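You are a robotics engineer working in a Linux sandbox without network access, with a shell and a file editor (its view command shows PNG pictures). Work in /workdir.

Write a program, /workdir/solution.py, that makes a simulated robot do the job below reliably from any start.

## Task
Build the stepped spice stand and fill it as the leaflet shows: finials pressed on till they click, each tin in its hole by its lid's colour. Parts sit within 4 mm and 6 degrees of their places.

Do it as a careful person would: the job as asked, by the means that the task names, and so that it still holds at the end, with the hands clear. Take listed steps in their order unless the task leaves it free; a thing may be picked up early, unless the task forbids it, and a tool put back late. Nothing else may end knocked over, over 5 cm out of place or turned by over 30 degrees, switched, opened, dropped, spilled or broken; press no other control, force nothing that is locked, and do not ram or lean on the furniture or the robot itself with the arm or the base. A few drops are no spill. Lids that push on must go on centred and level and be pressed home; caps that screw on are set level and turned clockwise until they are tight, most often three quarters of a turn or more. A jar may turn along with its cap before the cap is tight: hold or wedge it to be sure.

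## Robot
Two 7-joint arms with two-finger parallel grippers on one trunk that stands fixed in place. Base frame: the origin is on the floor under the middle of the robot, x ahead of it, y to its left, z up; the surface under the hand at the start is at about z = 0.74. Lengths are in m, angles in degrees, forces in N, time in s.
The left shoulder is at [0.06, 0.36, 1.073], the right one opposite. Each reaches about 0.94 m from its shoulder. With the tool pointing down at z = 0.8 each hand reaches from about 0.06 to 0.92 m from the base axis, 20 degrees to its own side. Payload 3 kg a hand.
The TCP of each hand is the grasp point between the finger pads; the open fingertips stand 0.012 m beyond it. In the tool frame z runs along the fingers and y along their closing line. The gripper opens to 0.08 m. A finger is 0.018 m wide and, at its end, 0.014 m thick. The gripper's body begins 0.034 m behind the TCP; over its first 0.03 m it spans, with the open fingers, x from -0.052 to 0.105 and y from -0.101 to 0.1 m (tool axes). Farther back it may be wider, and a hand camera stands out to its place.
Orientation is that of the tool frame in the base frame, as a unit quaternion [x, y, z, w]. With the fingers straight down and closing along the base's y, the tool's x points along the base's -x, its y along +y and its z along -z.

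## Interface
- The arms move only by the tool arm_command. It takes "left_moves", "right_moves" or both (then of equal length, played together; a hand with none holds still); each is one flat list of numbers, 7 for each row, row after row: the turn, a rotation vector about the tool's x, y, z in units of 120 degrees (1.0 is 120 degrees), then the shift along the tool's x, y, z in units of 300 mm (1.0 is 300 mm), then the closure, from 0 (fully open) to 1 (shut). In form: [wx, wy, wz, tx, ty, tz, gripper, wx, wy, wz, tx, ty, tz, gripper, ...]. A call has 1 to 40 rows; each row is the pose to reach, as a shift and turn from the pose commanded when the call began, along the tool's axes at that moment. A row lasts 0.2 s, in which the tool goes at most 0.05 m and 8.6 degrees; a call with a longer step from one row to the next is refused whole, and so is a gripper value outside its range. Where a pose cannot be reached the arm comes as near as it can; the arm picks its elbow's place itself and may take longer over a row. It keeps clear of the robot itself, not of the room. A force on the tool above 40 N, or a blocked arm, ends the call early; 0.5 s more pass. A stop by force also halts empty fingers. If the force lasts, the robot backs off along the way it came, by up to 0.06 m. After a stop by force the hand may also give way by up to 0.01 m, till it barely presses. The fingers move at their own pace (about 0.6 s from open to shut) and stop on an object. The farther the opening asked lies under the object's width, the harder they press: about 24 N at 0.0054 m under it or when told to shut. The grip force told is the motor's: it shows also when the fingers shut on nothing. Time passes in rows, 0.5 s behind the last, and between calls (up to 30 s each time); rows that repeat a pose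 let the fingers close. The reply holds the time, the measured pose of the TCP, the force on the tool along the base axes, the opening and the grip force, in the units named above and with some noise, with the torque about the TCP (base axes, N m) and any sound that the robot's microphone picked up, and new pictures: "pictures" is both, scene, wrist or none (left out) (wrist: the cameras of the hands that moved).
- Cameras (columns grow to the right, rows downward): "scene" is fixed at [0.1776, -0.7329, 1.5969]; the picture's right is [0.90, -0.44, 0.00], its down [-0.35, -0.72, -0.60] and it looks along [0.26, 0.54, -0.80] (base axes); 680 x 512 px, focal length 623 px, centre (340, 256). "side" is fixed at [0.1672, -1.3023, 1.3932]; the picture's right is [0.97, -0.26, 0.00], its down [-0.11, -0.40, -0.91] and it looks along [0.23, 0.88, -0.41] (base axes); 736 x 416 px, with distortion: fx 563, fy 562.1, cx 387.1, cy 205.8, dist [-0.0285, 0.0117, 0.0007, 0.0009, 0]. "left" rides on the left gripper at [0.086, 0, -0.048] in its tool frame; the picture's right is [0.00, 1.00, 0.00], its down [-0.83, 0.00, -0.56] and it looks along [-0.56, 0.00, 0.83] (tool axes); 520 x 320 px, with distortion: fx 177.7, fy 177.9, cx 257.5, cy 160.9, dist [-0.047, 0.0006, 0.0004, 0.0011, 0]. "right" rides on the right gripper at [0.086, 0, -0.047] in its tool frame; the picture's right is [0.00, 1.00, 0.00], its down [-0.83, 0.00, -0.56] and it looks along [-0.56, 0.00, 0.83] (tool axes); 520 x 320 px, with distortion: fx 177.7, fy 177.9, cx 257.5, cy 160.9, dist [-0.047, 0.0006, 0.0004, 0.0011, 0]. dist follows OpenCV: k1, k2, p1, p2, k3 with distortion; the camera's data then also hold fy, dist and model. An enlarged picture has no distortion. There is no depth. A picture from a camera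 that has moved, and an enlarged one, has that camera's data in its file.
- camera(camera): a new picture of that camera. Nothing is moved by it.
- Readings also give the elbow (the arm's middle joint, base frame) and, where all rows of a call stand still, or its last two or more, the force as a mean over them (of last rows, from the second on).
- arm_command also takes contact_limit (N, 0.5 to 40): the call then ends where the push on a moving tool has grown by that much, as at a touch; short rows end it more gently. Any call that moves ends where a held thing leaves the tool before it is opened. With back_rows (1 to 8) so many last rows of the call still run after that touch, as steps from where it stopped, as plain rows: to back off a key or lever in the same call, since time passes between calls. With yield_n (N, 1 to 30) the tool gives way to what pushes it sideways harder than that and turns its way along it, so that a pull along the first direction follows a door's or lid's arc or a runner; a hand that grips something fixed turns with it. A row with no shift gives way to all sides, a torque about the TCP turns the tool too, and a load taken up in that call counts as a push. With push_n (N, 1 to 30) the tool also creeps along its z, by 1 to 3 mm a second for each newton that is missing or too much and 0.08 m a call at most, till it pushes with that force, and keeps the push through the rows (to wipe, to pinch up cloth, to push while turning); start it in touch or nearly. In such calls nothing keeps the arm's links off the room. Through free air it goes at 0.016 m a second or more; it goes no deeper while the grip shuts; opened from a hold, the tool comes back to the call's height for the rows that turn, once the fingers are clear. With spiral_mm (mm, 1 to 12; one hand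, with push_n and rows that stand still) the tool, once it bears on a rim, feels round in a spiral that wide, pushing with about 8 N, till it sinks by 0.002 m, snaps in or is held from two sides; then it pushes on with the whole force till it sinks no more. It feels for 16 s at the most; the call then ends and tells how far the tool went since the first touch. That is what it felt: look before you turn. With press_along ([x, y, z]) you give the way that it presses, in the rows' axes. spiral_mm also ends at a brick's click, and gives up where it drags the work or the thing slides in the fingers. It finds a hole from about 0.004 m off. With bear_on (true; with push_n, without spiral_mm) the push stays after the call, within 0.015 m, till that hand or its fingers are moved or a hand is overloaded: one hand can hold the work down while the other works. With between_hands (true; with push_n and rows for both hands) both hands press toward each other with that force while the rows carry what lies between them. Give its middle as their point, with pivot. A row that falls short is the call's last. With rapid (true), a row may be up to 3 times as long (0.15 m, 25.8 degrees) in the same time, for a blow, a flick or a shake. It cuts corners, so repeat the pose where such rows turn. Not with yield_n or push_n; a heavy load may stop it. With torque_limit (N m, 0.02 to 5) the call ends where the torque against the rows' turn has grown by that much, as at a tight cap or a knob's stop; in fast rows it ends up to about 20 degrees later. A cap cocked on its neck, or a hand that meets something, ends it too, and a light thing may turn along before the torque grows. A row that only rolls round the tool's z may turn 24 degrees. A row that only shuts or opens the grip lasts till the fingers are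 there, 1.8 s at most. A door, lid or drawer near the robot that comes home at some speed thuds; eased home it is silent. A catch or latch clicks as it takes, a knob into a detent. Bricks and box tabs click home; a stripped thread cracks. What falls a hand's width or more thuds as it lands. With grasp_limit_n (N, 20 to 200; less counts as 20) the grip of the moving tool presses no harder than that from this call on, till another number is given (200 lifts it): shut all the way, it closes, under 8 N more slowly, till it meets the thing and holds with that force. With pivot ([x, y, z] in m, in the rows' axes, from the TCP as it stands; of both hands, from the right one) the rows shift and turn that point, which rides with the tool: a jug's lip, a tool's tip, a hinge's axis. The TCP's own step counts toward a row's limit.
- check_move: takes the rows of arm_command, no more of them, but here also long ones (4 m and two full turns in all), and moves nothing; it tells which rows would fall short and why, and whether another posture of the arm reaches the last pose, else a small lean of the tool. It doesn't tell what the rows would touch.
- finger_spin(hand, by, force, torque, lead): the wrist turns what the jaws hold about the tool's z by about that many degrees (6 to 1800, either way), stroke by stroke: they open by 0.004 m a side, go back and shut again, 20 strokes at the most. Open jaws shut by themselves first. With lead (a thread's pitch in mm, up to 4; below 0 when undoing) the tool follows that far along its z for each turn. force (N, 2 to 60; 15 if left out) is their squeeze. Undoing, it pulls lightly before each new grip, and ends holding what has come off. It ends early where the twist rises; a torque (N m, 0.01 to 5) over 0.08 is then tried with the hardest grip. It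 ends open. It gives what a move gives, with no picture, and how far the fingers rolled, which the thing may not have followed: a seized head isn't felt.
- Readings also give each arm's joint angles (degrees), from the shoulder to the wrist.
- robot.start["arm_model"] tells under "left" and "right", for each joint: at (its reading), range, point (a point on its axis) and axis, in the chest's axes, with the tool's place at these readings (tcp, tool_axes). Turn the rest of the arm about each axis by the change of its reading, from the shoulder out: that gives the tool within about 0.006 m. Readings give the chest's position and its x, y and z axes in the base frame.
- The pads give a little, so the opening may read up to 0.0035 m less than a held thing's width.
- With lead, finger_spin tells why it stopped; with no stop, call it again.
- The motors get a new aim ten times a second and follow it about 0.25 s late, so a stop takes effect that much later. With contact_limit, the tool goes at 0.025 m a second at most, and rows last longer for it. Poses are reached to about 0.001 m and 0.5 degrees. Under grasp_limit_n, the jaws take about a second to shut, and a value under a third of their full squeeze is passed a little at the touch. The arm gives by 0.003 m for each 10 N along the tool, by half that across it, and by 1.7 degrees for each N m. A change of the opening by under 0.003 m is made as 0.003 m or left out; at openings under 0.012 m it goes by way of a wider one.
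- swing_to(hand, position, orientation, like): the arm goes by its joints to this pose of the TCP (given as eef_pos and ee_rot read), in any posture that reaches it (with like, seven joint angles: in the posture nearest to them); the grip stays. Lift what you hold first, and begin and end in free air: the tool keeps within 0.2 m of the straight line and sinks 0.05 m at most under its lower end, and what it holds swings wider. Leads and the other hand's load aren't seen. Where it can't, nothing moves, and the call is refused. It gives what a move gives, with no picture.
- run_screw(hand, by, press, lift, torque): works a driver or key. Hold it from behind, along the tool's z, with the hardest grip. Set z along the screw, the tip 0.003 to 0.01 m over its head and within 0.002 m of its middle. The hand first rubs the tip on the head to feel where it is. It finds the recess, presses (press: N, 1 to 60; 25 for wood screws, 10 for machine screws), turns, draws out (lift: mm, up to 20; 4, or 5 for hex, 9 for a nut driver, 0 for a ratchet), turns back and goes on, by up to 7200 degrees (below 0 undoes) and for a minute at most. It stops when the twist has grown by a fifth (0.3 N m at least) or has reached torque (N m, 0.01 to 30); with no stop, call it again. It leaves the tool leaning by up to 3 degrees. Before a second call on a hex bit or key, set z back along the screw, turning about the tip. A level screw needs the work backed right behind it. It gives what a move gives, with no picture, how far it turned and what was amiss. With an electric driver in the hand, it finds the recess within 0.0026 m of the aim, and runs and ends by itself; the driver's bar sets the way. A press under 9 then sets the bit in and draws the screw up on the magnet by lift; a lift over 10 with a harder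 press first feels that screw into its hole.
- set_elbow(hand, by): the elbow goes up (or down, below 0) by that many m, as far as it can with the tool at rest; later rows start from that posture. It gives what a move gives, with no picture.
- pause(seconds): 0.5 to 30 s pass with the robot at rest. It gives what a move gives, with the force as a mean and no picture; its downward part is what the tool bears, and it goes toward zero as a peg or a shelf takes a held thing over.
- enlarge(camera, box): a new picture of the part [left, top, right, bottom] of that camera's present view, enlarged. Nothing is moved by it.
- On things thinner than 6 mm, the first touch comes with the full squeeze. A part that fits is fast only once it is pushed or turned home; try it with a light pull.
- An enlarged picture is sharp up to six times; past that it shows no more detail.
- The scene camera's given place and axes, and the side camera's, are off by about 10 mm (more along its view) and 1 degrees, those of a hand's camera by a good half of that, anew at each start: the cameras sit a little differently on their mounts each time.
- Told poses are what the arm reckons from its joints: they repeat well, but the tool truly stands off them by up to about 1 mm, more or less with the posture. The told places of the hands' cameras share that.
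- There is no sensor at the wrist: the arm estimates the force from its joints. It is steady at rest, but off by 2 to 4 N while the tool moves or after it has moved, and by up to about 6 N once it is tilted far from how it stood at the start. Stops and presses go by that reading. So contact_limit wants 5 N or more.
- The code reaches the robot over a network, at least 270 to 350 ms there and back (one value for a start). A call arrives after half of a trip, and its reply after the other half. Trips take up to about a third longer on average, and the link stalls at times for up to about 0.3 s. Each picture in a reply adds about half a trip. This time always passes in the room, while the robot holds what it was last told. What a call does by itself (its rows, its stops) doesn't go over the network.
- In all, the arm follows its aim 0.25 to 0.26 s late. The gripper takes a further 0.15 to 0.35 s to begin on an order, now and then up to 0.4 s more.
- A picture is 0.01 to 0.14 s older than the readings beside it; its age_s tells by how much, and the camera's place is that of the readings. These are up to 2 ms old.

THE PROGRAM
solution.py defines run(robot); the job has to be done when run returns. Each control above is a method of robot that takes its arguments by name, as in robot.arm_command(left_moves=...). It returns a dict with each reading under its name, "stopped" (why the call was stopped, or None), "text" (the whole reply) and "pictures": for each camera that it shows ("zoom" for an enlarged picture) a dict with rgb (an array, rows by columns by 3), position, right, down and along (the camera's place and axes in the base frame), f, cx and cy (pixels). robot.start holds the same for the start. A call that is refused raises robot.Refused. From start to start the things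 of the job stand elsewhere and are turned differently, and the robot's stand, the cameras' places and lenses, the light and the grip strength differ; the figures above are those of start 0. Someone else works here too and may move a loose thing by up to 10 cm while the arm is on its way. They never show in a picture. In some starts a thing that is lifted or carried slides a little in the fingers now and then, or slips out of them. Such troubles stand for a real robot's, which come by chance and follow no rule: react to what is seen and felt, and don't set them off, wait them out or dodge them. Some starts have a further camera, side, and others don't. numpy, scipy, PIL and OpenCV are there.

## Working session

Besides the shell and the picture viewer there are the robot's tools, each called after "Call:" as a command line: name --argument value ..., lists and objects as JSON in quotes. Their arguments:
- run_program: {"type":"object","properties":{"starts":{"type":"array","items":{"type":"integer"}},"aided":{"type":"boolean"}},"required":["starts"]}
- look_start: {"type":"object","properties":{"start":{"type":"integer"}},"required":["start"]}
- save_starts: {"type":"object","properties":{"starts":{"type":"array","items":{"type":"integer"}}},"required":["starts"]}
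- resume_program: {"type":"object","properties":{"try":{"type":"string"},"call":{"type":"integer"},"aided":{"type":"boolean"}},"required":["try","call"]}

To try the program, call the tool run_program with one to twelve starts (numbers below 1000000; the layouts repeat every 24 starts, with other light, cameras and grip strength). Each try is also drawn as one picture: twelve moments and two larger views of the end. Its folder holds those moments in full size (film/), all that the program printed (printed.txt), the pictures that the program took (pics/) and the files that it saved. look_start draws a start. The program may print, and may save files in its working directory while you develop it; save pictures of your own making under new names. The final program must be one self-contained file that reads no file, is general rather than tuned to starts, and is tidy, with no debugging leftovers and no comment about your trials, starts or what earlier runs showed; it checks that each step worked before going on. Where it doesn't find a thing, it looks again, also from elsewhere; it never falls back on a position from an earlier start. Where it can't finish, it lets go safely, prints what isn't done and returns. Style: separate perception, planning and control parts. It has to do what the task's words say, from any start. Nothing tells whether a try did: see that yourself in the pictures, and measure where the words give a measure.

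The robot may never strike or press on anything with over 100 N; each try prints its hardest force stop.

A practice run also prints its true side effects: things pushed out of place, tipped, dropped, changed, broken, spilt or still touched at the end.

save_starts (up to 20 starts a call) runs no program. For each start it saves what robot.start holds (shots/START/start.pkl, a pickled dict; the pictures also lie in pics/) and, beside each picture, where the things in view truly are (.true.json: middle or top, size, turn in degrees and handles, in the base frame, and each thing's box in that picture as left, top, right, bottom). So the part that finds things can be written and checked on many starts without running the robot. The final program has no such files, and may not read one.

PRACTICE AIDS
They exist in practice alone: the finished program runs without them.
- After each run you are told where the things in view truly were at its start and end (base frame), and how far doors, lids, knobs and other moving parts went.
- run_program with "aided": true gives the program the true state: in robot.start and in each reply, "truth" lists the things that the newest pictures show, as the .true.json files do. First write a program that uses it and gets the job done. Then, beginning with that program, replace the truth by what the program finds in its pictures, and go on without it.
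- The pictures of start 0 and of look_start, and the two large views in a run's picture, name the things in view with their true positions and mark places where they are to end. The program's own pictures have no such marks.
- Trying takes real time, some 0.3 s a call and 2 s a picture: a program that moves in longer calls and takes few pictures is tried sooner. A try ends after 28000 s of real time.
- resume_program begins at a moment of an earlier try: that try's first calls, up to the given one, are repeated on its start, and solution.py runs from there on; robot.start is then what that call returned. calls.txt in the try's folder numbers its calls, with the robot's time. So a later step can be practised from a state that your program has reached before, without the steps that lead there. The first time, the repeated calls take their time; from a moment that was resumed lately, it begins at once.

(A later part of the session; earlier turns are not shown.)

```bash
cd /workdir/dev/src; cat 00_geometry.py 10_models.py
```

```text
"""Build the stepped spice stand and fill it as its leaflet shows.

The file has six parts: geometry, models of the things, perception, planning, control and the job.
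Poses are 4 x 4 matrices in the base frame; lengths are in metres and angles in degrees.
"""
from dataclasses import dataclass, field
from functools import cache, cached_property
from itertools import compress, islice, product

import cv2
import numpy as np
from scipy.optimize import linear_sum_assignment
from scipy.spatial import KDTree
from scipy.spatial.transform import Rotation

# ======================================================================================
# Geometry
# ======================================================================================

MM = 0.001
UP = np.array([0.0, 0.0, 1.0])


def frame(position=(0, 0, 0), rotation=None):
    pose = np.eye(4)
    pose[:3, 3] = position
    if rotation is not None:
        pose[:3, :3] = rotation
    return pose


def shift(x=0.0, y=0.0, z=0.0):
    return frame((x, y, z))


def turn(x=0.0, y=0.0, z=0.0):
    """The pose that turns by the rotation vector (x, y, z)."""
    return frame(rotation=Rotation.from_rotvec([x, y, z], degrees=True).as_matrix())


def inverse(pose):
    return frame(-pose[:3, :3].T @ pose[:3, 3], pose[:3, :3].T)


def transform(pose, points):
    return np.asarray(points) @ pose[:3, :3].T + pose[:3, 3]


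def place_of(pose):
    return pose[:3, 3]


def turn_vector(pose):
    return Rotation.from_matrix(pose[:3, :3]).as_rotvec(degrees=True)


def norm(vectors):
    return np.linalg.norm(vectors, axis=-1)


def unit(vectors):
    return vectors / np.maximum(norm(vectors), 1e-12)[..., None]


def wrap(angle, period=360.0):
    return (angle + period / 2) % period - period / 2


def bearing(vector):
    return float(np.degrees(np.arctan2(vector[1], vector[0])))


def angle_between(a, b):
    return float(np.degrees(np.arccos(np.clip(unit(a) @ unit(b), -1, 1))))


def swing(a, b):
    """The least turn that takes direction a to direction b."""
    return turn(*unit(np.cross(a, b)) * angle_between(a, b))


def lean_of(pose):
    return angle_between(pose[:3, 2], UP)


def heading_of(pose):
    """The turn about the vertical that remains once the pose is set level."""
    return bearing((swing(pose[:3, 2], UP) @ pose)[:3, 0])


def pose_gap(a, b):
    """Distance and angle between two poses."""
    return norm(place_of(a) - place_of(b)), norm(turn_vector(inverse(a) @ b))


FINGERS_DOWN = turn(y=180)


def tool_pose(position, heading, tilt=0.0):
    """Fingers down, the hand's camera looking towards `heading`; `tilt` raises the camera's side."""
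    return frame(position) @ turn(z=heading) @ turn(y=tilt) @ FINGERS_DOWN


# ======================================================================================
# Models of the things (their figures in millimetres)
# ======================================================================================

def spaced(low, high, step):
    """The middles of equal pieces of a span, none longer than `step`."""
    count = max(1, int(np.ceil((high - low) / step)))
    return low + (np.arange(count) + 0.5) * (high - low) / count


def outline(x0, x1, y0, y1, z):
    corners = [(x0, y0, z), (x1, y0, z), (x1, y1, z), (x0, y1, z)]
    return list(zip(corners, corners[1:] + corners[:1]))


def box_edges(x0, x1, y0, y1, z0, z1):
    uprights = [((x, y, z0), (x, y, z1)) for x in (x0, x1) for y in (y0, y1)]
    return outline(x0, x1, y0, y1, z0) + outline(x0, x1, y0, y1, z1) + uprights


class Shape:
    """A rigid thing: the solids that it fills and the edges that a camera sees on it.

    boxes and slots: (x0, x1, y0, y1, z0, z1); rods and bores: upright (x, y, radius, z0, z1);
    balls: (z, radius); lines: pairs of points; rings: level circles (x, y, z, radius).
    `period` is the turn about z after which it looks the same, 0 for a round thing.
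    `skin` names its colour, which it has all over or within the box `patch`.
    """

    def __init__(self, name, skin, period, boxes=(), rods=(), balls=(), slots=(), bores=(), lines=(), rings=(),
                 step=4.0, patch=(-999, 999) * 3):
        self.name, self.skin, self.period, self.step = name, skin, period, step * MM
        self.boxes, self.rods, self.balls, self.slots, self.bores, self.lines, self.rings, self.patch = (
            np.array(items, float) * MM for items in (boxes, rods, balls, slots, bores, lines, rings, patch))
        ends = [(b[0::2], b[1::2]) for b in self.boxes]
        ends += [((x - r, y - r, z0), (x + r, y + r, z1)) for x, y, r, z0, z1 in self.rods]
        ends += [((-r, -r, z - r), (r, r, z + r)) for z, r in self.balls]
        self.low, self.high = np.min(ends, axis=(0, 1)), np.max(ends, axis=(0, 1))
        self.middle = (self.low + self.high) / 2
        self.radius = norm(self.high - self.low) / 2
        self.corners = np.array(list(product(*zip(self.low, self.high))))
        self.box_corners = np.array([corner for low, high in ends for corner in product(*zip(low, high))])

    @cached_property
    def creases(self):
        """Points and directions along the edges that don't depend on the viewpoint."""
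        points, ways = [np.empty((0, 3))], [np.empty((0, 3))]
        for a, b in self.lines:
            along = spaced(0, norm(b - a), self.step)[:, None]
            points.append(a + along * unit(b - a))
            ways.append(np.tile(unit(b - a), (len(along), 1)))
        for x, y, z, r in self.rings:
            t = spaced(0, 2 * np.pi, min(self.step / r, 0.5))
            points.append(np.c_[x + r * np.cos(t), y + r * np.sin(t), np.full(len(t), z)])
            ways.append(np.c_[-np.sin(t), np.cos(t), 0 * t])
        return np.vstack(points), np.vstack(ways)

    def contour(self, eye):
        """Points and directions along all edges and outlines as seen from `eye`, hidden or not."""
        points, ways = [self.creases[0]], [self.creases[1]]
        for x, y, r, z0, z1 in self.rods:
            offset = eye[:2] - (x, y)
            if norm(offset) > 1.5 * r:
                z = spaced(z0, z1, min(self.step, 2.5 * MM))
                for t in np.radians(bearing(offset)) + np.arccos(r / norm(offset)) * np.array([1, -1]):
                    points.append(np.c_[0 * z + x + r * np.cos(t), 0 * z + y + r * np.sin(t), z])
                    ways.append(np.tile(UP, (len(z), 1)))
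        for z, r in self.balls:
            sight = eye - z * UP
            near = min(r / norm(sight), 0.9)
            a = unit(np.cross(sight, [0.3, 0.9, 0.1]))
            b = np.cross(unit(sight), a)
            t = spaced(0, 2 * np.pi, self.step / r)[:, None]
            rim = z * UP + r * near * unit(sight) + r * np.sqrt(1 - near ** 2) * (np.cos(t) * a + np.sin(t) * b)
            free = ~self.hides(rim, 2 * rim - eye, 0.3 * MM)
            points.append(rim[free])
            ways.append((np.cos(t) * b - np.sin(t) * a)[free])
        return np.vstack(points), np.vstack(ways)

    @cached_property
    def surface(self):
        """Points spread over the outside."""
        step, points = 1.5 * self.step, []
        for box in self.boxes:
            spans = [spaced(box[2 * i], box[2 * i + 1], step) for i in range(3)]
            for i in range(3):
                points += product(*spans[:i], box[2 * i:2 * i + 2], *spans[i + 1:])
        for x, y, r, z0, z1 in self.rods:
            circle = [(np.cos(t), np.sin(t)) for t in spaced(0, 2 * np.pi, min(step / r, 1.0))]
            points += [(x + r * c, y + r * s, z) for c, s in circle for z in spaced(z0, z1, step)]
            points += [(x + k * r * c, y + k * r * s, z) for c, s in circle for k in (0.4, 0.8) for z in (z0, z1)]
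        for z, r in self.balls:
            points += list(z * UP + r * unit(np.array(list(product(spaced(-1, 1, 0.5), repeat=3)))))
        points = np.array(points)
        return points[np.abs(self.distance(points)) < 0.2 * MM]

    @cached_property
    def bulk(self):
        """Points over the outside and, at half height, inside."""
        core = np.vstack([self.surface[::4] * (1, 1, 0) + self.middle * UP, self.middle])
        return np.vstack([self.surface, core[self.distance(core) < -3 * MM]])

    @cached_property
    def skin_points(self):
        points = self.surface[((self.surface >= self.patch[0::2]) & (self.surface <= self.patch[1::2])).all(axis=1)]
        return np.random.default_rng(0).permutation(points)[:300]

    def distance(self, points):
        """Signed distance of points from the solid, below zero inside."""
        def outside(excess):
            return norm(np.maximum(excess, 0)) + np.minimum(excess.max(axis=1), 0)

        def from_box(box):
            return outside(np.maximum(box[0::2] - points, points - box[1::2]))

        def from_rod(rod):
            x, y, r, z0, z1 = rod
            return outside(np.c_[norm(points[:, :2] - (x, y)) - r, np.maximum(z0 - points[:, 2], points[:, 2] - z1)])

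        solids = [*map(from_box, self.boxes), *map(from_rod, self.rods)]
        solids += [norm(points - z * UP) - r for z, r in self.balls]
        hollows = [*map(from_box, self.slots), *map(from_rod, self.bores)]
        return np.max([np.min(solids, axis=0)] + [-gap for gap in hollows], axis=0)

    def hides(self, points, eye, shrink):
        """Which points lie behind the solid, taken `shrink` smaller all round, as seen from `eye`."""
        rays = eye - points + 1e-12
        hidden = np.zeros(len(points), bool)

        def crosses(enter, leave):
            return (enter < leave) & (leave > 0) & (enter < 1)

        def through_round(offset, ray, r):
            a, b = (ray * ray).sum(axis=1), (offset * ray).sum(axis=1)
            root = np.sqrt(np.maximum(b * b - a * ((offset * offset).sum(axis=1) - r * r), 0))
            return (-b - root) / a, (-b + root) / a

        for box in self.boxes:
            t0, t1 = (box[0::2] + shrink - points) / rays, (box[1::2] - shrink - points) / rays
            hidden |= crosses(np.minimum(t0, t1).max(axis=1), np.maximum(t0, t1).min(axis=1))
        for x, y, r, z0, z1 in self.rods:
            enter, leave = through_round(points[:, :2] - (x, y), rays[:, :2], r - shrink)
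            t0, t1 = (z0 + shrink - points[:, 2]) / rays[:, 2], (z1 - shrink - points[:, 2]) / rays[:, 2]
            hidden |= crosses(np.maximum(enter, np.minimum(t0, t1)), np.minimum(leave, np.maximum(t0, t1)))
        for z, r in self.balls:
            hidden |= crosses(*through_round(points - z * UP, rays, r - shrink))
        return hidden


# The stand's frame: origin under the plinth's middle, x towards the high step, y along the rails.
PLINTH_TOP, SLOT_FLOOR, SLOT_Y, ROW_X, RISER_PIN_Y, RISER_PIN = 20, 8, 137, 31, 76.5, 14
LOW_STEP, HIGH_STEP, SIDE_PIN, RISER_HEIGHT, RAIL_HEIGHT, TIN_HEIGHT = 42, 77, 18, 35, 9, 80
HOLE_YS = (102, 51, 0, -51, -102)
FINIAL_BALL, FINIAL_HEIGHT, TIN_RADIUS = 14, 23.5, 18.3
TABLE_Z, MAT_Z, FINGERTIPS = 0.740, 0.752, 0.012

PLINTH = Shape(
    "plinth", "wood", 360,
    boxes=[(-75, 75, -160, 160, 0, PLINTH_TOP)],
    rods=[(ROW_X, y, 4, PLINTH_TOP, PLINTH_TOP + RISER_PIN) for y in (-RISER_PIN_Y, RISER_PIN_Y)],
    slots=[(-62.8, 62.8, y - 8.8, y + 8.8, SLOT_FLOOR, 50) for y in (-SLOT_Y, SLOT_Y)],
    lines=box_edges(-75, 75, -160, 160, 0, PLINTH_TOP)
    + [line for y in (-SLOT_Y, SLOT_Y) for line in outline(-62.8, 62.8, y - 8.8, y + 8.8, PLINTH_TOP)],
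    rings=[(ROW_X, y, PLINTH_TOP + RISER_PIN - 0.3, 3.8) for y in (-RISER_PIN_Y, RISER_PIN_Y)], step=5)

SIDE = Shape(
    "stepped side", "wood", 360,
    boxes=[(-62, 62, -8, 8, 0, LOW_STEP), (0, 62, -8, 8, 0, HIGH_STEP)],
    rods=[(-ROW_X, 0, 4, LOW_STEP, LOW_STEP + SIDE_PIN), (ROW_X, 0, 4, HIGH_STEP, HIGH_STEP + SIDE_PIN)],
    lines=outline(-61.8, 61.8, -8, 8, 0) + outline(-61.8, 0, -8, 8, LOW_STEP) + outline(0, 61.8, -8, 8, HIGH_STEP)
    + [((x, y, z0), (x, y, z1)) for y in (-8, 8)
       for x, z0, z1 in ((-61.8, 0, LOW_STEP), (0, LOW_STEP, HIGH_STEP), (61.8, 0, HIGH_STEP))],
    rings=[(-ROW_X, 0, LOW_STEP + SIDE_PIN - 0.4, 3.9), (ROW_X, 0, HIGH_STEP + SIDE_PIN - 0.4, 3.9)], step=3)

RISER = Shape(
    "riser block", "wood", 180,
    boxes=[(-28, 28, -126, 126, 0, RISER_HEIGHT)],
    bores=[(0, y, 4.6, -20, 60) for y in (-RISER_PIN_Y, RISER_PIN_Y)],
    lines=box_edges(-28, 28, -126, 126, 0, RISER_HEIGHT),
    rings=[(0, y, z, 4.6) for y in (-RISER_PIN_Y, RISER_PIN_Y) for z in (0, RISER_HEIGHT)])

RAIL_HOLES = [(y, 19) for y in HOLE_YS] + [(-SLOT_Y, 4.55), (SLOT_Y, 4.55)]
RAIL = Shape(
    "holed rail", "wood", 180,
    boxes=[(-28, 28, -149, 149, 0, RAIL_HEIGHT)],
    bores=[(0, y, r, -30, 40) for y, r in RAIL_HOLES],
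    lines=box_edges(-28, 28, -149, 149, 0, RAIL_HEIGHT),
    rings=[(0, y, z, r) for y, r in RAIL_HOLES for z in (0, RAIL_HEIGHT)])

FINIAL = Shape(
    "finial", "dark wood", 0,
    rods=[(0, 0, 8.7, 0, 10)], balls=[(FINIAL_BALL, 9.5)], rings=[(0, 0, 0, 8.7)], step=1.5,
    patch=(-10, 10, -10, 10, 19, 30))

TIN = Shape(
    "tin", "label", 0,
    rods=[(0, 0, 18.2, 0, TIN_HEIGHT)],
    rings=[(0, 0, 0.2, 17.95), (0, 0, 79.8, 18.05)] + [(0, 0, z, TIN_RADIUS) for z in (12.6, 17.5, 54.5, 62.6, 65.7)],
    step=3, patch=(-20, 20, -20, 20, 19, 53))

# The leaflet's frame lies in the middle of its picture of the stand from above, which is drawn to this scale.
DRAWN = 0.457
LEAFLET = Shape(
    "leaflet", "wood", 360,
    boxes=[(-48, 249, -109, 311, -7, 0)],
    lines=outline(*DRAWN * np.array([-75, 75, -160, 160]), 0),
    rings=[(DRAWN * x, DRAWN * y, 0, DRAWN * TIN_RADIUS) for x in (-ROW_X, ROW_X) for y in HOLE_YS],
    step=4, patch=(-32, 32, -71, 71, -1, 1))


@dataclass(eq=False)
class Thing:
    shape: Shape
    pose: np.ndarray
    colour: str = ""

    @property
    def name(self):
        return f"{self.colour} {self.shape.name}".strip()

    @property
    def middle(self):
        return transform(self.pose, self.shape.middle)

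    @property
    def corners(self):
        return transform(self.pose, self.shape.corners)

    @property
    def surface(self):
        return transform(self.pose, self.shape.surface)

    def distance(self, points):
        return self.shape.distance(transform(inverse(self.pose), points))

    def hides(self, points, eye, shrink):
        back = inverse(self.pose)
        return self.shape.hides(transform(back, points), transform(back, eye), shrink)


@cache
def gripper_shape(opening_mm, whole):
    """The hand in its tool frame: body and fingers and, if `whole`, also plug, camera and wrist."""
    boxes = [(-22, 22, -103, 103, -45, -34), (-31, 31, -104, 104, -125, -45)]
    if whole:
        boxes += [(-55, -30, -17, 17, -100, -40), (68, 110, -16, 16, -82, -36), (30, 70, -8, 8, -105, -70),
                  (-48, 48, -48, 48, -230, -105)]
    for x, inner, outer, z0, z1 in ((9, 0, 15, -6, 12), (10, 0, 20, -12, -6), (12, 8, 27, -34, -12)):
        a, b = opening_mm / 2 + inner, opening_mm / 2 + outer
        boxes += [(-x, x, a, b, z0, z1), (-x, x, -b, -a, z0, z1)]
    return Shape("gripper", "", 360, boxes=boxes)


def gripper(pose, opening, whole=True):
    return Thing(gripper_shape(round(opening / MM), whole), pose)
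```

```bash
cd /workdir/dev/src; cat 20_vision.py
```

```text
# ======================================================================================
# Perception: pictures, and fitting models to their edges
# ======================================================================================

def camera_pose(picture):
    axes = np.column_stack([picture["right"], picture["down"], picture["along"]])
    return frame(picture["position"], Rotation.from_matrix(axes).as_matrix())


def chroma(rgb):
    """Colour without brightness: the logarithms of red and of blue over green."""
    logs = np.log(np.asarray(rgb, np.float32) + 6)
    return np.stack([logs[..., 0] - logs[..., 1], logs[..., 2] - logs[..., 1]], axis=-1)


@dataclass(eq=False)
class Eye:
    """A hand's camera: its told mount, and how its true mount differs from that."""
    mount: np.ndarray
    correction: np.ndarray = field(default_factory=frame)


class View:
    """An enlarged picture from a hand's camera."""

    def __init__(self, picture, eye, opening):
        self.rgb, self.eye = picture["rgb"], eye
        self.focal, self.centre = picture["f"], np.array([picture["cx"], picture["cy"]]) - 0.5
        self.tool = camera_pose(picture) @ inverse(eye.mount)
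        self.gripper = gripper(self.tool, opening, whole=False)

    @property
    def pose(self):
        return self.tool @ self.eye.mount @ self.eye.correction

    @cached_property
    def smooth(self):
        return cv2.GaussianBlur(self.rgb.astype(np.float32), (0, 0), 0.7)

    @cached_property
    def coarse(self):
        return cv2.GaussianBlur(self.smooth, (0, 0), self.focal / 400)

    @cached_property
    def slopes(self):
        return [cv2.Sobel(self.smooth, -1, dx, 1 - dx, ksize=3, scale=1 / 8) for dx in (1, 0)]

    @cached_property
    def grain(self):
        """The slope from which on a change of colour counts as an edge."""
        return max(2.0, 1.5 * float(np.median(np.hypot(*map(norm, self.slopes)))))

    def project(self, points):
        """Pixels and depths of points, and which of them fall into the picture."""
        local = transform(inverse(self.pose), points)
        depth = np.maximum(local[..., 2], 0.01)
        pixels = self.focal * local[..., :2] / depth[..., None] + self.centre
        within = (pixels > 3).all(axis=-1) & (pixels < np.array(self.rgb.shape[1::-1]) - 4).all(axis=-1)
        return pixels, depth, within & (local[..., 2] > 0.01)

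    def sees(self, points, thing, others):
        """Which of a thing's points are in the picture and not hidden by it, by others or by the hand."""
        seen, eye = self.project(points)[2], place_of(self.pose)
        blockers = [(thing, 0.3 * MM), (self.gripper, -1.5 * MM)] + [(other, 0.1 * MM) for other in others]
        sight = thing.middle - eye
        for rank, (blocker, shrink) in enumerate(blockers):
            offset = blocker.middle - eye
            miss = norm(offset - np.clip(offset @ sight / (sight @ sight), 0, 1) * sight)
            if seen.any() and miss < blocker.shape.radius + thing.shape.radius and (rank == 0 or blocker is not thing):
                seen[seen] = ~blocker.hides(points[seen], eye, shrink)
        return seen

    def mask(self, things):
        """The pixels that the hand and the things' boxes cover."""
        mask = np.zeros(self.rgb.shape[:2], np.uint8)
        for thing in [self.gripper, *things]:
            for box in thing.shape.boxes:
                corners = np.array(list(product(*(box.reshape(3, 2) + (-2 * MM, 2 * MM)))))
                pixels = self.project(transform(thing.pose, corners))[0]
                cv2.fillConvexPoly(mask, cv2.convexHull(pixels.round().astype(np.int32)), 255)
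        return mask

    @staticmethod
    def sample(image, pixels):
        grid = np.atleast_3d(pixels) if pixels.ndim == 3 else pixels[None]
        values = cv2.remap(image, grid.astype(np.float32), None, cv2.INTER_LINEAR, borderMode=cv2.BORDER_REPLICATE)
        return values if pixels.ndim == 3 else values[0]

    def edges_across(self, pixels, normals, reach):
        """Offsets and strengths (0 to 1) of the edges that cross each normal within `reach` pixels."""
        step = 0.5 if reach < 8 else 1.0
        offsets = step * np.arange(-int(reach / step) - 2, int(reach / step) + 3)
        ways = np.c_[-normals[:, 1], normals[:, 0]]
        line = pixels[:, None] + offsets[:, None] * normals[:, None]
        gx, gy = (sum(self.sample(slope, line + k * ways[:, None]) for k in (-1.5, 0, 1.5)) / 3 for slope in self.slopes)
        across = norm(gx * normals[:, 0, None, None] + gy * normals[:, 1, None, None])
        along = norm(gx * ways[:, 0, None, None] + gy * ways[:, 1, None, None])
        before, here, after = across[:, :-2], across[:, 1:-1], across[:, 2:]
        peak = (here > before) & (here >= after)
        place = offsets[1:-1] + step * np.clip(0.5 * (before - after) / np.minimum(before - 2 * here + after, -1e-6), -1, 1)
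        sharp = np.maximum(here - 1.5 * along[:, 1:-1], 0)
        strongest = cv2.dilate(here, np.ones((1, int(6 / step) + 1), np.uint8)) + 1e-6
        return place, peak * sharp ** 2 / (sharp ** 2 + self.grain ** 2) * np.minimum(2 * here / strongest, 1) ** 2


class Trace:
    """A thing's visible contour in one view, with the picture's edges near it."""

    def __init__(self, thing, view, others, blur):
        points, ways = thing.shape.contour(transform(inverse(thing.pose), place_of(view.pose)))
        points, ways = transform(thing.pose, points), ways @ thing.pose[:3, :3].T
        pixels, depth, _ = view.project(points)
        strides = (view.project(points + 0.1 * MM * ways)[0] - pixels) * thing.shape.step / (0.1 * MM)
        seen = view.sees(points, thing, others)
        self.view, self.points, self.count = view, points[seen], int(seen.sum())
        if self.count:
            self.normals = unit(strides[seen]) @ [[0, 1], [-1, 0]]
            self.weight = np.minimum(norm(strides[seen]) / 3, 1)
            self.blur = np.clip(blur * view.focal / depth[seen], 0.6, 30)
            self.offsets, self.strengths = view.edges_across(pixels[seen], self.normals, 2.5 * self.blur.max())

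    def rates(self):
        """How far each point moves along its normal, in pixels, for a metre along the base's axes."""
        pose = self.view.pose
        local = transform(inverse(pose), self.points)
        rates = np.c_[self.normals, -(self.normals * local[:, :2]).sum(axis=1) / local[:, 2]]
        return (rates * self.view.focal / local[:, 2:]) @ pose[:3, :3].T

    def jacobian(self, axes):
        """Pixel motion for a shift along and a turn (radians) about the given axes."""
        rates = self.rates()
        return np.c_[rates @ axes[:3, :3], np.cross(self.points - place_of(axes), rates) @ axes[:3, :3]]

    def pull(self, moved):
        """Where the nearby edges draw each point, and how firmly, once the points have moved so far."""
        share = self.strengths * np.exp(-0.5 * ((self.offsets - moved[:, None]) / self.blur[:, None]) ** 2)
        total = share.sum(axis=1) + 1e-9
        return (share * self.offsets).sum(axis=1) / total, self.weight * total / (total + 0.15) / (2 * self.blur) ** 2

    def matches(self):
        return (self.strengths * (np.abs(self.offsets) < np.maximum(self.blur, 1.2)[:, None])).max(axis=1)


@dataclass
class Group:
    """Things that move as one in a fit, within `spread` (3 shifts in mm, 3 turns) along `axes`."""
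    things: list
    spread: tuple
    axes: np.ndarray = None


def stiffness(spread):
    return 1 / np.r_[np.array(spread[:3]) * MM, np.radians(spread[3:])] ** 2


def small_motion(twist):
    return frame(twist[:3]) @ turn(*np.degrees(twist[3:]))


def fit(groups, views, others, blur, eye=None):
    """Move the groups, and with `eye` that camera's mount, till their contours lie on the pictures' edges.

    `blur` is about how far off they may be; it is narrowed step by step.
    """
    members = [thing for group in groups for thing in group.things]
    scene = members + [other for other in others if other not in members]
    axes = [frame(group.things[0].middle) if group.axes is None else group.axes for group in groups]
    springs = np.concatenate([stiffness(group.spread) for group in groups] + [stiffness((6, 6, 12, 1, 1, 1))])
    total = np.zeros(len(springs))
    for width in np.r_[np.geomspace(blur, 0.25 * MM, 2 + int(np.log(blur / (0.25 * MM)) / 0.55)), 0.2 * MM]:
        traces, rows = [], []
        for k, group in enumerate(groups):
            for thing, view in product(group.things, views):
                trace = Trace(thing, view, scene, width)
                if trace.count:
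                    row = np.zeros((trace.count, len(springs)))
                    row[:, 6 * k:6 * k + 6] = trace.jacobian(axes[k])
                    if view.eye is eye:
                        row[:, -6:] = -trace.jacobian(view.pose)
                    traces.append(trace)
                    rows.append(row)
        step = np.zeros(len(springs))
        for _ in range(5):
            matrix, vector = np.diag(springs), -springs * total
            for trace, row in zip(traces, rows):
                target, firmness = trace.pull(row @ step)
                matrix = matrix + row.T @ (row * firmness[:, None])
                vector = vector + row.T @ (target * firmness)
            step = np.linalg.solve(matrix, vector)
        total += step
        for k, group in enumerate(groups):
            motion = small_motion(step[6 * k:6 * k + 6])
            for thing in group.things:
                thing.pose = axes[k] @ motion @ inverse(axes[k]) @ thing.pose
            axes[k] = frame(place_of(axes[k] @ motion), axes[k][:3, :3])
        if eye:
            eye.correction = eye.correction @ small_motion(step[-6:])


def edge_support(things, views, others, slack=0.6 * MM):
    """The share of the things' visible contour that lies on edges, and how many points that is."""
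    traces = [trace for thing, view in product(things, views) if (trace := Trace(thing, view, others, slack)).count]
    count = sum(trace.weight.sum() for trace in traces)
    return sum(trace.weight @ trace.matches() for trace in traces) / max(count, 1e-9), count
```

```bash
cd /workdir/dev/src; cat 30_search.py
```

```text
# ======================================================================================
# Perception: finding things, their colours and the ground
# ======================================================================================

# Colours as (red over green, blue over green, brightness), all logarithms; skins also have a spread.
SKINS = {
    "wood": ((0.27, -0.41, 4.6), (0.2, 0.22, 1.8)),
    "dark wood": ((0.27, -0.19, 4.1), (0.21, 0.2, 0.8)),
    "label": ((0.08, -0.16, 4.9), (0.15, 0.17, 1.2)),
    "mat": ((-0.27, -0.06, 4.3), (0.17, 0.17, 1.2)),
}
LIDS = {
    "green": (-0.44, -0.60, 4.2), "brown": (0.22, -0.19, 4.5), "red": (0.73, -0.09, 4.6), "teal": (-0.75, -0.08, 4.4),
    "blue": (-0.13, 0.37, 4.6), "orange": (0.56, -0.56, 4.6), "yellow": (0.18, -1.15, 4.8), "black": (0.01, -0.04, 4.15),
    "white": (0.03, -0.07, 5.15), "purple": (0.35, 0.37, 4.5),
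}
CELL, LAYER, WAYS = 2.5 * MM, 6 * MM, 12
LIKELY, SURE = 0.5, 0.68

# The ways in which a thing may rest, the usual one first, each with the span of headings that differ.
RESTS = {
    PLINTH: [(frame(), 180)],
    SIDE: [(turn(x=lean), 360) for lean in (0, 90, -90, 108, -108, 75, -75)],
    RISER: [(frame(), 180), (turn(y=14), 360)],
    RAIL: [(frame(), 180), (turn(x=16), 360)],
    FINIAL: [(frame(), 0), (turn(x=88), 360)],
    TIN: [(frame(), 0), (turn(x=90), 360)],
    LEAFLET: [(turn(y=-60), 90)],
}


def tint(rgb):
    rgb = np.asarray(rgb, np.float32)
    return np.concatenate([chroma(rgb), np.log(rgb.mean(axis=-1, keepdims=True) + 6)], axis=-1)


def likeness(tints, skin):
    middle, spread = SKINS[skin]
    return 1 / (1 + norm((tints - np.float32(middle)) / np.float32(spread)) ** 6)


def tints_on(points, thing, views, others):
    seen = [(view, points[view.sees(points, thing, others)]) for view in views]
    return np.vstack([np.empty((0, 3))] + [tint(view.sample(view.smooth, view.project(p)[0])) for view, p in seen if len(p)])


def tin_tint(tin, views, others, low=67, high=81):
    """The colour of a tin between two heights, at first that of its lid; None if too little of it shows."""
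    points = TIN.surface[(TIN.surface[:, 2] > low * MM) & (TIN.surface[:, 2] < high * MM)]
    tints = tints_on(transform(tin.pose, points), tin, views, others)
    return np.median(tints, axis=0) if len(tints) > 5 else None


def colour_misses(tints, colours):
    """How far each tint (rows) is from each of the lids' colours (columns)."""
    return norm((np.reshape(tints, (-1, 1, 3)) - np.reshape([LIDS[colour] for colour in colours], (-1, 3))) * (1, 1, 0.4))


def name_colours(tints, colours):
    """A different colour for each tint, the likeliest all in all, and how far each is from its colour."""
    misses = colour_misses(tints, colours)
    rows, columns = linear_sum_assignment(misses ** 2)
    return [colours[k] for k in columns], misses[rows, columns]


def credit(thing, views, others):
    """From 0 to 1, how well the pictures bear a thing out by its edges and by its skin or its lid."""
    support, count = edge_support([thing], views, others)
    tints = tints_on(transform(thing.pose, thing.shape.skin_points), thing, views, others)
    skin = min(1.0, 2 * (likeness(tints, thing.shape.skin).sum() + 2) / (len(tints) + 2))
    if thing.colour and (lid := tin_tint(thing, views, others)) is not None and colour_misses(lid, [thing.colour]) < 0.5:
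        skin = 1.0
    return support * skin * min(1.0, count / 12)


def overlap(a, b):
    """How deep two things lie in one another."""
    if norm(a.middle - b.middle) > a.shape.radius + b.shape.radius:
        return 0.0
    return max(0.0, -a.distance(transform(b.pose, b.shape.bulk)).min(), -b.distance(transform(a.pose, a.shape.bulk)).min())


@cache
def stencil(shape, rest):
    """A resting thing seen from above: its pose, points on its edges with their bearings, points on its skin."""
    thing = Thing(shape, RESTS[shape][rest][0] @ frame(-shape.creases[0].mean(axis=0)))
    thing.pose = shift(z=-thing.surface[:, 2].min()) @ thing.pose
    eye = np.array([0.001, 0.002, 10.0])
    points, ways = shape.contour(transform(inverse(thing.pose), eye))
    points, ways = transform(thing.pose, points), ways @ thing.pose[:3, :3].T
    gaps = points[None] - points[:, None]
    covered = ((norm(gaps[..., :2]) < 0.7 * shape.step + 0.8 * MM) & (gaps[..., 2] > 4 * MM)).any(axis=1)
    keep = ~covered & ~thing.hides(points, eye, 0.4 * MM) & (abs(ways[:, 2]) < 0.8)
    points, bearings = points[keep], np.degrees(np.arctan2(ways[keep, 1], ways[keep, 0]))
    skin = transform(thing.pose, shape.skin_points)
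    skin = skin[~thing.hides(skin + MM * UP, eye, 0.1 * MM) & (thing.distance(skin + MM * UP) > 0.3 * MM)]
    few = np.random.default_rng(0).permutation(len(points))[:64]
    return thing.pose, points[few], bearings[few], skin[:20]


class TopView:
    """Several views laid over each other on level planes, where whatever lies in a plane comes out sharp."""

    def __init__(self, views, middle, half, ignored=()):
        self.views, self.masks, self.layers = views, [view.mask(ignored) for view in views], {}
        self.middle, self.half, self.close = np.array(middle), np.array(half), max(half) < 0.3
        spans = [np.arange(m - h, m + h, CELL) for m, h in zip(middle, half)]
        self.grid = np.stack(np.meshgrid(*spans, indexing="ij"), axis=-1)

    def covers(self, point, margin):
        return (abs(point[:2] - self.middle) < self.half - margin).all()

    def pictures(self, z):
        """Each view's colours on the plane at height z, and where it sees that plane."""
        for view, mask in zip(self.views, self.masks):
            pixels, _, within = view.project(np.dstack([self.grid, np.full(self.grid.shape[:2], z)]))
            seen = cv2.erode((within & (view.sample(mask, pixels) == 0)).astype(np.uint8), np.ones((3, 3)))
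            yield view.sample(view.coarse, pixels), seen.astype(np.float32)

    def layer(self, z):
        """Maps of the plane nearest to z: one for each bearing of an edge, one for each skin."""
        level = round(z / LAYER)
        if level not in self.layers:
            sums, weight = 0.0, 0.3
            for rgb, seen in self.pictures(level * LAYER):
                gx, gy = (cv2.Sobel(np.log(rgb + 10), -1, dy, 1 - dy, ksize=3, scale=1 / 8) for dy in (0, 1))
                xx, yy, xy = (gx * gx).sum(axis=2), (gy * gy).sum(axis=2), (gx * gy).sum(axis=2)
                ridge = (xx + yy) / (cv2.dilate(xx + yy, np.ones((5, 5))) + 1e-6)
                maps = [np.sqrt(ridge) * part / (xx + yy + 0.012) for part in (yy - xx, -2 * xy)]
                sums = sums + seen * np.array(maps + [likeness(tint(rgb), skin) for skin in SKINS])
                weight = weight + seen
            cos, sin, *skins = sums / weight
            doubled = np.linspace(0, 2 * np.pi, WAYS, endpoint=False).tolist()
            self.layers[level] = [cos * np.cos(t).item() + sin * np.sin(t).item() for t in doubled], dict(zip(SKINS, skins))
        return self.layers[level]

    def gather(self, maps, offsets):
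        """The mean of the maps, each read at its offset from every cell."""
        total, size = np.zeros(self.grid.shape[:2], np.float32), self.grid.shape[:2]
        for source, cells in zip(maps, np.round(offsets[:, :2] / CELL).astype(int)):
            into = tuple(slice(max(0, -c), max(0, n - max(0, c))) for c, n in zip(cells, size))
            total[into] += source[tuple(slice(max(0, c), max(0, n + min(0, c))) for c, n in zip(cells, size))]
        return total / len(offsets)

    def guesses(self, shape, rest, ground, most):
        """The likeliest poses, with their scores, of a thing that rests so at the height `ground`."""
        pose, points, bearings, skin = stencil(shape, rest)
        span = RESTS[shape][rest][1]
        headings = spaced(-span / 2, span / 2, min(np.degrees(1.6 * CELL / norm(points[:, :2]).max()), 15))
        best, which = np.zeros(self.grid.shape[:2], np.float32), np.zeros(self.grid.shape[:2])
        lengthwise = abs(wrap(bearings, 180)) < 45
        for heading in headings:
            ways = np.round((bearings + heading) * WAYS / 180).astype(int) % WAYS
            maps = [self.layer(ground + p[2])[0][k] for p, k in zip(points, ways)]
            offsets = transform(turn(z=heading), points)
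            along, across = (self.gather(compress(maps, part), offsets[part]) for part in (lengthwise, ~lengthwise))
            if shape.period:
                score = across + (along - across) * lengthwise.mean()
            else:  # both have to show, or any long edge would pass for a lying tin
                score = np.sqrt(np.maximum(along, 0) * np.maximum(across, 0))
            if len(skin):
                maps = [self.layer(ground + p[2])[1][shape.skin] for p in skin]
                score *= 0.2 + 0.8 * self.gather(maps, transform(turn(z=heading), skin))
            which[score > best] = heading
            best = np.maximum(best, score)
        peaks = np.argwhere((best == cv2.dilate(best, np.ones((7, 7)))) & (best > 0.08))
        peaks = sorted(map(tuple, peaks), key=lambda cell: -best[cell])[:most]
        return [(best[cell], shift(*self.grid[cell], ground) @ turn(z=which[cell]) @ pose) for cell in peaks]


def find_mat(views, middle, half):
    """The mat, as the rectangle round all that has its colour."""
    top = TopView(views, middle, half)
    green = (top.layer(MAT_Z)[1]["mat"] > 0.45).astype(np.uint8)
    count, labels, sizes, _ = cv2.connectedComponentsWithStats(cv2.morphologyEx(green, cv2.MORPH_OPEN, np.ones((2, 2))))
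    if count < 2:
        return None
    areas = sizes[1:, cv2.CC_STAT_AREA]
    points = top.grid[np.isin(labels, 1 + np.flatnonzero(areas > 0.04 * areas.max()))]
    (x, y), (a, b), heading = cv2.minAreaRect((points / MM).astype(np.float32))
    shape = Shape("mat", "mat", 180, boxes=[(-a / 2, a / 2, -b / 2, b / 2, (TABLE_Z - MAT_Z) / MM, 0)])
    return Thing(shape, shift(x * MM, y * MM, MAT_Z) @ turn(z=heading))


def read_leaflet(leaflet, views):
    """The lids' colours in the leaflet's picture, back row first, each row from the left; None if unclear."""
    ring = np.array([(np.cos(t), np.sin(t), 0) for t in range(8)]) * 10
    tints = []
    for x, y in product((ROW_X, -ROW_X), HOLE_YS):
        seen = tints_on(transform(leaflet.pose, (ring + (x, y, 0)) * DRAWN * MM), leaflet, views, [])
        if not len(seen):
            return None
        tints.append(np.median(seen, axis=0))
    colours, misses = name_colours(tints, list(LIDS))
    return colours if misses.max() < 0.6 else None


class Scene:
    """What is known of the things on the table. `stand` holds the plinth and what is seated on it."""

    KIT = {PLINTH: 1, LEAFLET: 1, RAIL: 2, SIDE: 2, RISER: 1, TIN: 10, FINIAL: 4}
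    PARTS = (RAIL, SIDE, RISER, TIN, FINIAL)

    def __init__(self):
        self.things, self.stand, self.mat = [], [], None

    def others(self, *things):
        return [other for other in self.things if other not in things]

    def loose(self, *shapes):
        return [thing for thing in self.others(*self.stand) if thing.shape in shapes]

    def missing(self, shape):
        return self.KIT[shape] - sum(thing.shape is shape for thing in self.things)

    def inside_mat(self, points):
        """How far within the mat's edge points lie, seen from above."""
        local = transform(inverse(self.mat.pose), np.atleast_2d(points))
        return (self.mat.shape.high[:2] - abs(local[:, :2])).min(axis=1)

    def faces(self):
        """The stand's parts, each with the height of a level face of it."""
        faces = [(thing, box[5]) for thing in self.stand for box in thing.shape.boxes]
        faces += [(thing, slot[4]) for thing in self.stand for slot in thing.shape.slots]
        return [(thing, thing.pose[2, 3] + z) for thing, z in faces]

    def grounds(self, top):
        """The heights of the mat, the table and, in a close view, the stand's level faces."""
        heights = {round(z, 3) for part, z in self.faces() if top.close and top.covers(part.middle, -0.15)}
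        return [MAT_Z, TABLE_Z] + [z for z in heights if not any(0 < z - other < 3 * MM for other in heights)]

    def may_rest(self, thing, ground):
        if any(leaflet.hides(thing.middle[None], thing.middle + (-1, 0, 1), 0.0)[0] for leaflet in self.loose(LEAFLET)):
            return False
        if ground > MAT_Z + MM:
            foot = thing.surface[thing.surface[:, 2] < ground + 2 * MM] - (0, 0, 2 * MM)
            return any(abs(z - ground) < 3 * MM and -4 * MM < part.distance(foot).min() < MM for part, z in self.faces())
        if self.mat is None:
            return ground == MAT_Z
        inside = self.inside_mat(thing.middle)[0]
        return inside > -12 * MM if ground == MAT_Z else inside < 8 * MM

    def looseness(self, thing):
        """How freely a resting thing may move in a fit: it is level unless it lies across the mat's edge or the stand."""
        inside = self.inside_mat(thing.corners) if self.mat else np.ones(1)
        level = inside.min() > 0 or inside.max() < 0 or (thing.shape.period == 0 and lean_of(thing.pose) < 20)
        if self.stand and thing.shape in self.PARTS and thing not in self.stand:
            level &= self.stand[0].distance(thing.surface[::5] * (1, 1, 0) + self.stand[0].middle * UP).min() > -2 * MM
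        return (6, 6, 0.7, 0.3, 0.3, 5) if level else (6, 6, 5, 8, 8, 5)

    def settle(self, thing, views, blur):
        """Fit a resting thing to the views, and tell how well they bear it out."""
        fit([Group([thing], self.looseness(thing))], views, self.things, blur)
        return credit(thing, views, self.things)

    def weigh(self, thing, views, blur):
        """The best of a guess and of its look-alikes: the same turned end for end or, for a rail, a hole or two along."""
        def best(twins):
            return max(((self.settle(twin, views, blur), twin) for twin in twins), key=lambda pair: pair[0])

        twins = [thing]
        if thing.shape in (SIDE, PLINTH) or thing.shape.period == 0 and lean_of(thing.pose) > 45:
            twins.append(Thing(thing.shape, frame(thing.middle) @ turn(z=180) @ frame(-thing.middle) @ thing.pose))
        worth, thing = best(twins)
        for _ in range(2):
            if thing.shape is RAIL and 0.3 < worth < 0.85:
                worth, thing = best([Thing(RAIL, thing.pose @ shift(y=y * MM)) for y in HOLE_YS])
        return worth, thing

    def fit_held(self, thing, tool, views, blur):
        """Fit a held thing, which may have slid down between the pads, and tell how well its edges match."""
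        best, held = (-1.0, thing.pose), thing.pose
        for slide in (0, 6, 12, 18):
            if best[0] < SURE:
                thing.pose = shift(z=-slide * MM) @ held
                fit([Group([thing], (3, 0.7, 1.5 + slide / 4, 0.7, 4, 0.7), tool)], views, self.things, blur)
                support = edge_support([thing], views, self.things)[0] - slide / 200
                best = max(best, (support, thing.pose), key=lambda pair: pair[0])
        support, thing.pose = best
        return support

    def has_room(self, thing, slack=3.5 * MM):
        return all(overlap(thing, other) < slack for other in self.things)

    def guesses(self, shape, rest, top):
        """Where the top view may show a thing that rests so, the likeliest place first."""
        scored = [(score, pose, ground) for ground in self.grounds(top) for score, pose in top.guesses(shape, rest, ground, 70)]
        for _, pose, ground in sorted(scored, key=lambda guess: -guess[0]):
            if self.may_rest(Thing(shape, pose), ground):
                yield Thing(shape, pose)

    def find(self, shape, top, blur=3 * MM):
        """Add those things of a shape that are missing and that the top view shows."""
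        doubtful = []
        for rest in range(len(RESTS[shape])):
            patience = len(doubtful) + (24 if top.close else 4 + self.missing(shape))
            for guess in self.guesses(shape, rest, top) if self.missing(shape) else ():
                if self.has_room(guess, 4.4 * MM):
                    worth, thing = self.weigh(guess, top.views, blur)
                    if worth > SURE and self.has_room(thing):
                        self.things.append(thing)
                    else:
                        doubtful.append((worth, thing))
                if len(doubtful) >= patience or not self.missing(shape):
                    break
        for worth, thing in sorted(doubtful, key=lambda pair: -pair[0]):
            if worth > LIKELY and self.missing(shape) and self.has_room(thing):
                self.things.append(thing)

    def review(self, top):
        """Fit the stand and the loose things in a top view anew, and forget those that have gone."""
        if top.covers(self.stand[0].middle, -0.05):
            self.refind_stand(top)
        for thing in self.loose(*self.PARTS):
            if top.covers(thing.middle, 0.03) and self.settle(thing, top.views, 2 * MM) < LIKELY:
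                self.things.remove(thing)

    def refind_stand(self, top):
        """Fit the stand where it was or, if it isn't there, wherever the top view shows a plinth."""
        def tried_at(pose):
            parts = [Thing(thing.shape, pose @ inverse(self.stand[0].pose) @ thing.pose) for thing in self.stand]
            fit([Group(parts, (6, 6, 0.3, 0.05, 0.05, 3))], top.views, self.others(*self.stand), 3 * MM)
            return edge_support(parts, top.views, parts + self.others(*self.stand))[0], parts

        trials = [tried_at(self.stand[0].pose)]
        if trials[0][0] < SURE:
            trials += [tried_at(pose @ turn(z=flip)) for _, pose in top.guesses(PLINTH, 0, MAT_Z, 3) for flip in (0, 180)]
        support, parts = max(trials, key=lambda trial: trial[0])
        if support > LIKELY:
            for thing, part in zip(self.stand, parts):
                thing.pose = part.pose

    def confirm_colour(self, tin, views):
        """Whether a close view bears out a tin's colour; if not, it swaps colours with the tin that had its own.

        The lid's top may glare, so its side is used, set against the cream label in the same light.
        """
        lid, label = (tin_tint(tin, views, self.things, *span) for span in ((67, 79), (20, 52)))
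        if lid is None or label is None:
            return True
        tins = self.loose(TIN)
        misses = colour_misses(lid - label + SKINS["label"][0], [other.colour for other in tins])[0]
        best = tins[np.argmin(misses - [0.25 * (other is tin) for other in tins])]
        tin.colour, best.colour = best.colour, tin.colour
        return best is tin

    def name_tins(self, views):
        """Give the tins that have no colour yet one of those that are left; forget those that fit none."""
        tints = {tin: tin_tint(tin, views, self.things) for tin in self.loose(TIN) if not tin.colour}
        seen = [tin for tin in tints if tints[tin] is not None]
        left = [colour for colour in LIDS if all(thing.colour != colour for thing in self.things)]
        for tin, colour, miss in zip(seen, *name_colours([tints[tin] for tin in seen], left)):
            tin.colour = colour if miss < 0.45 else ""
        self.things = [thing for thing in self.things if thing.colour or thing.shape is not TIN]
```

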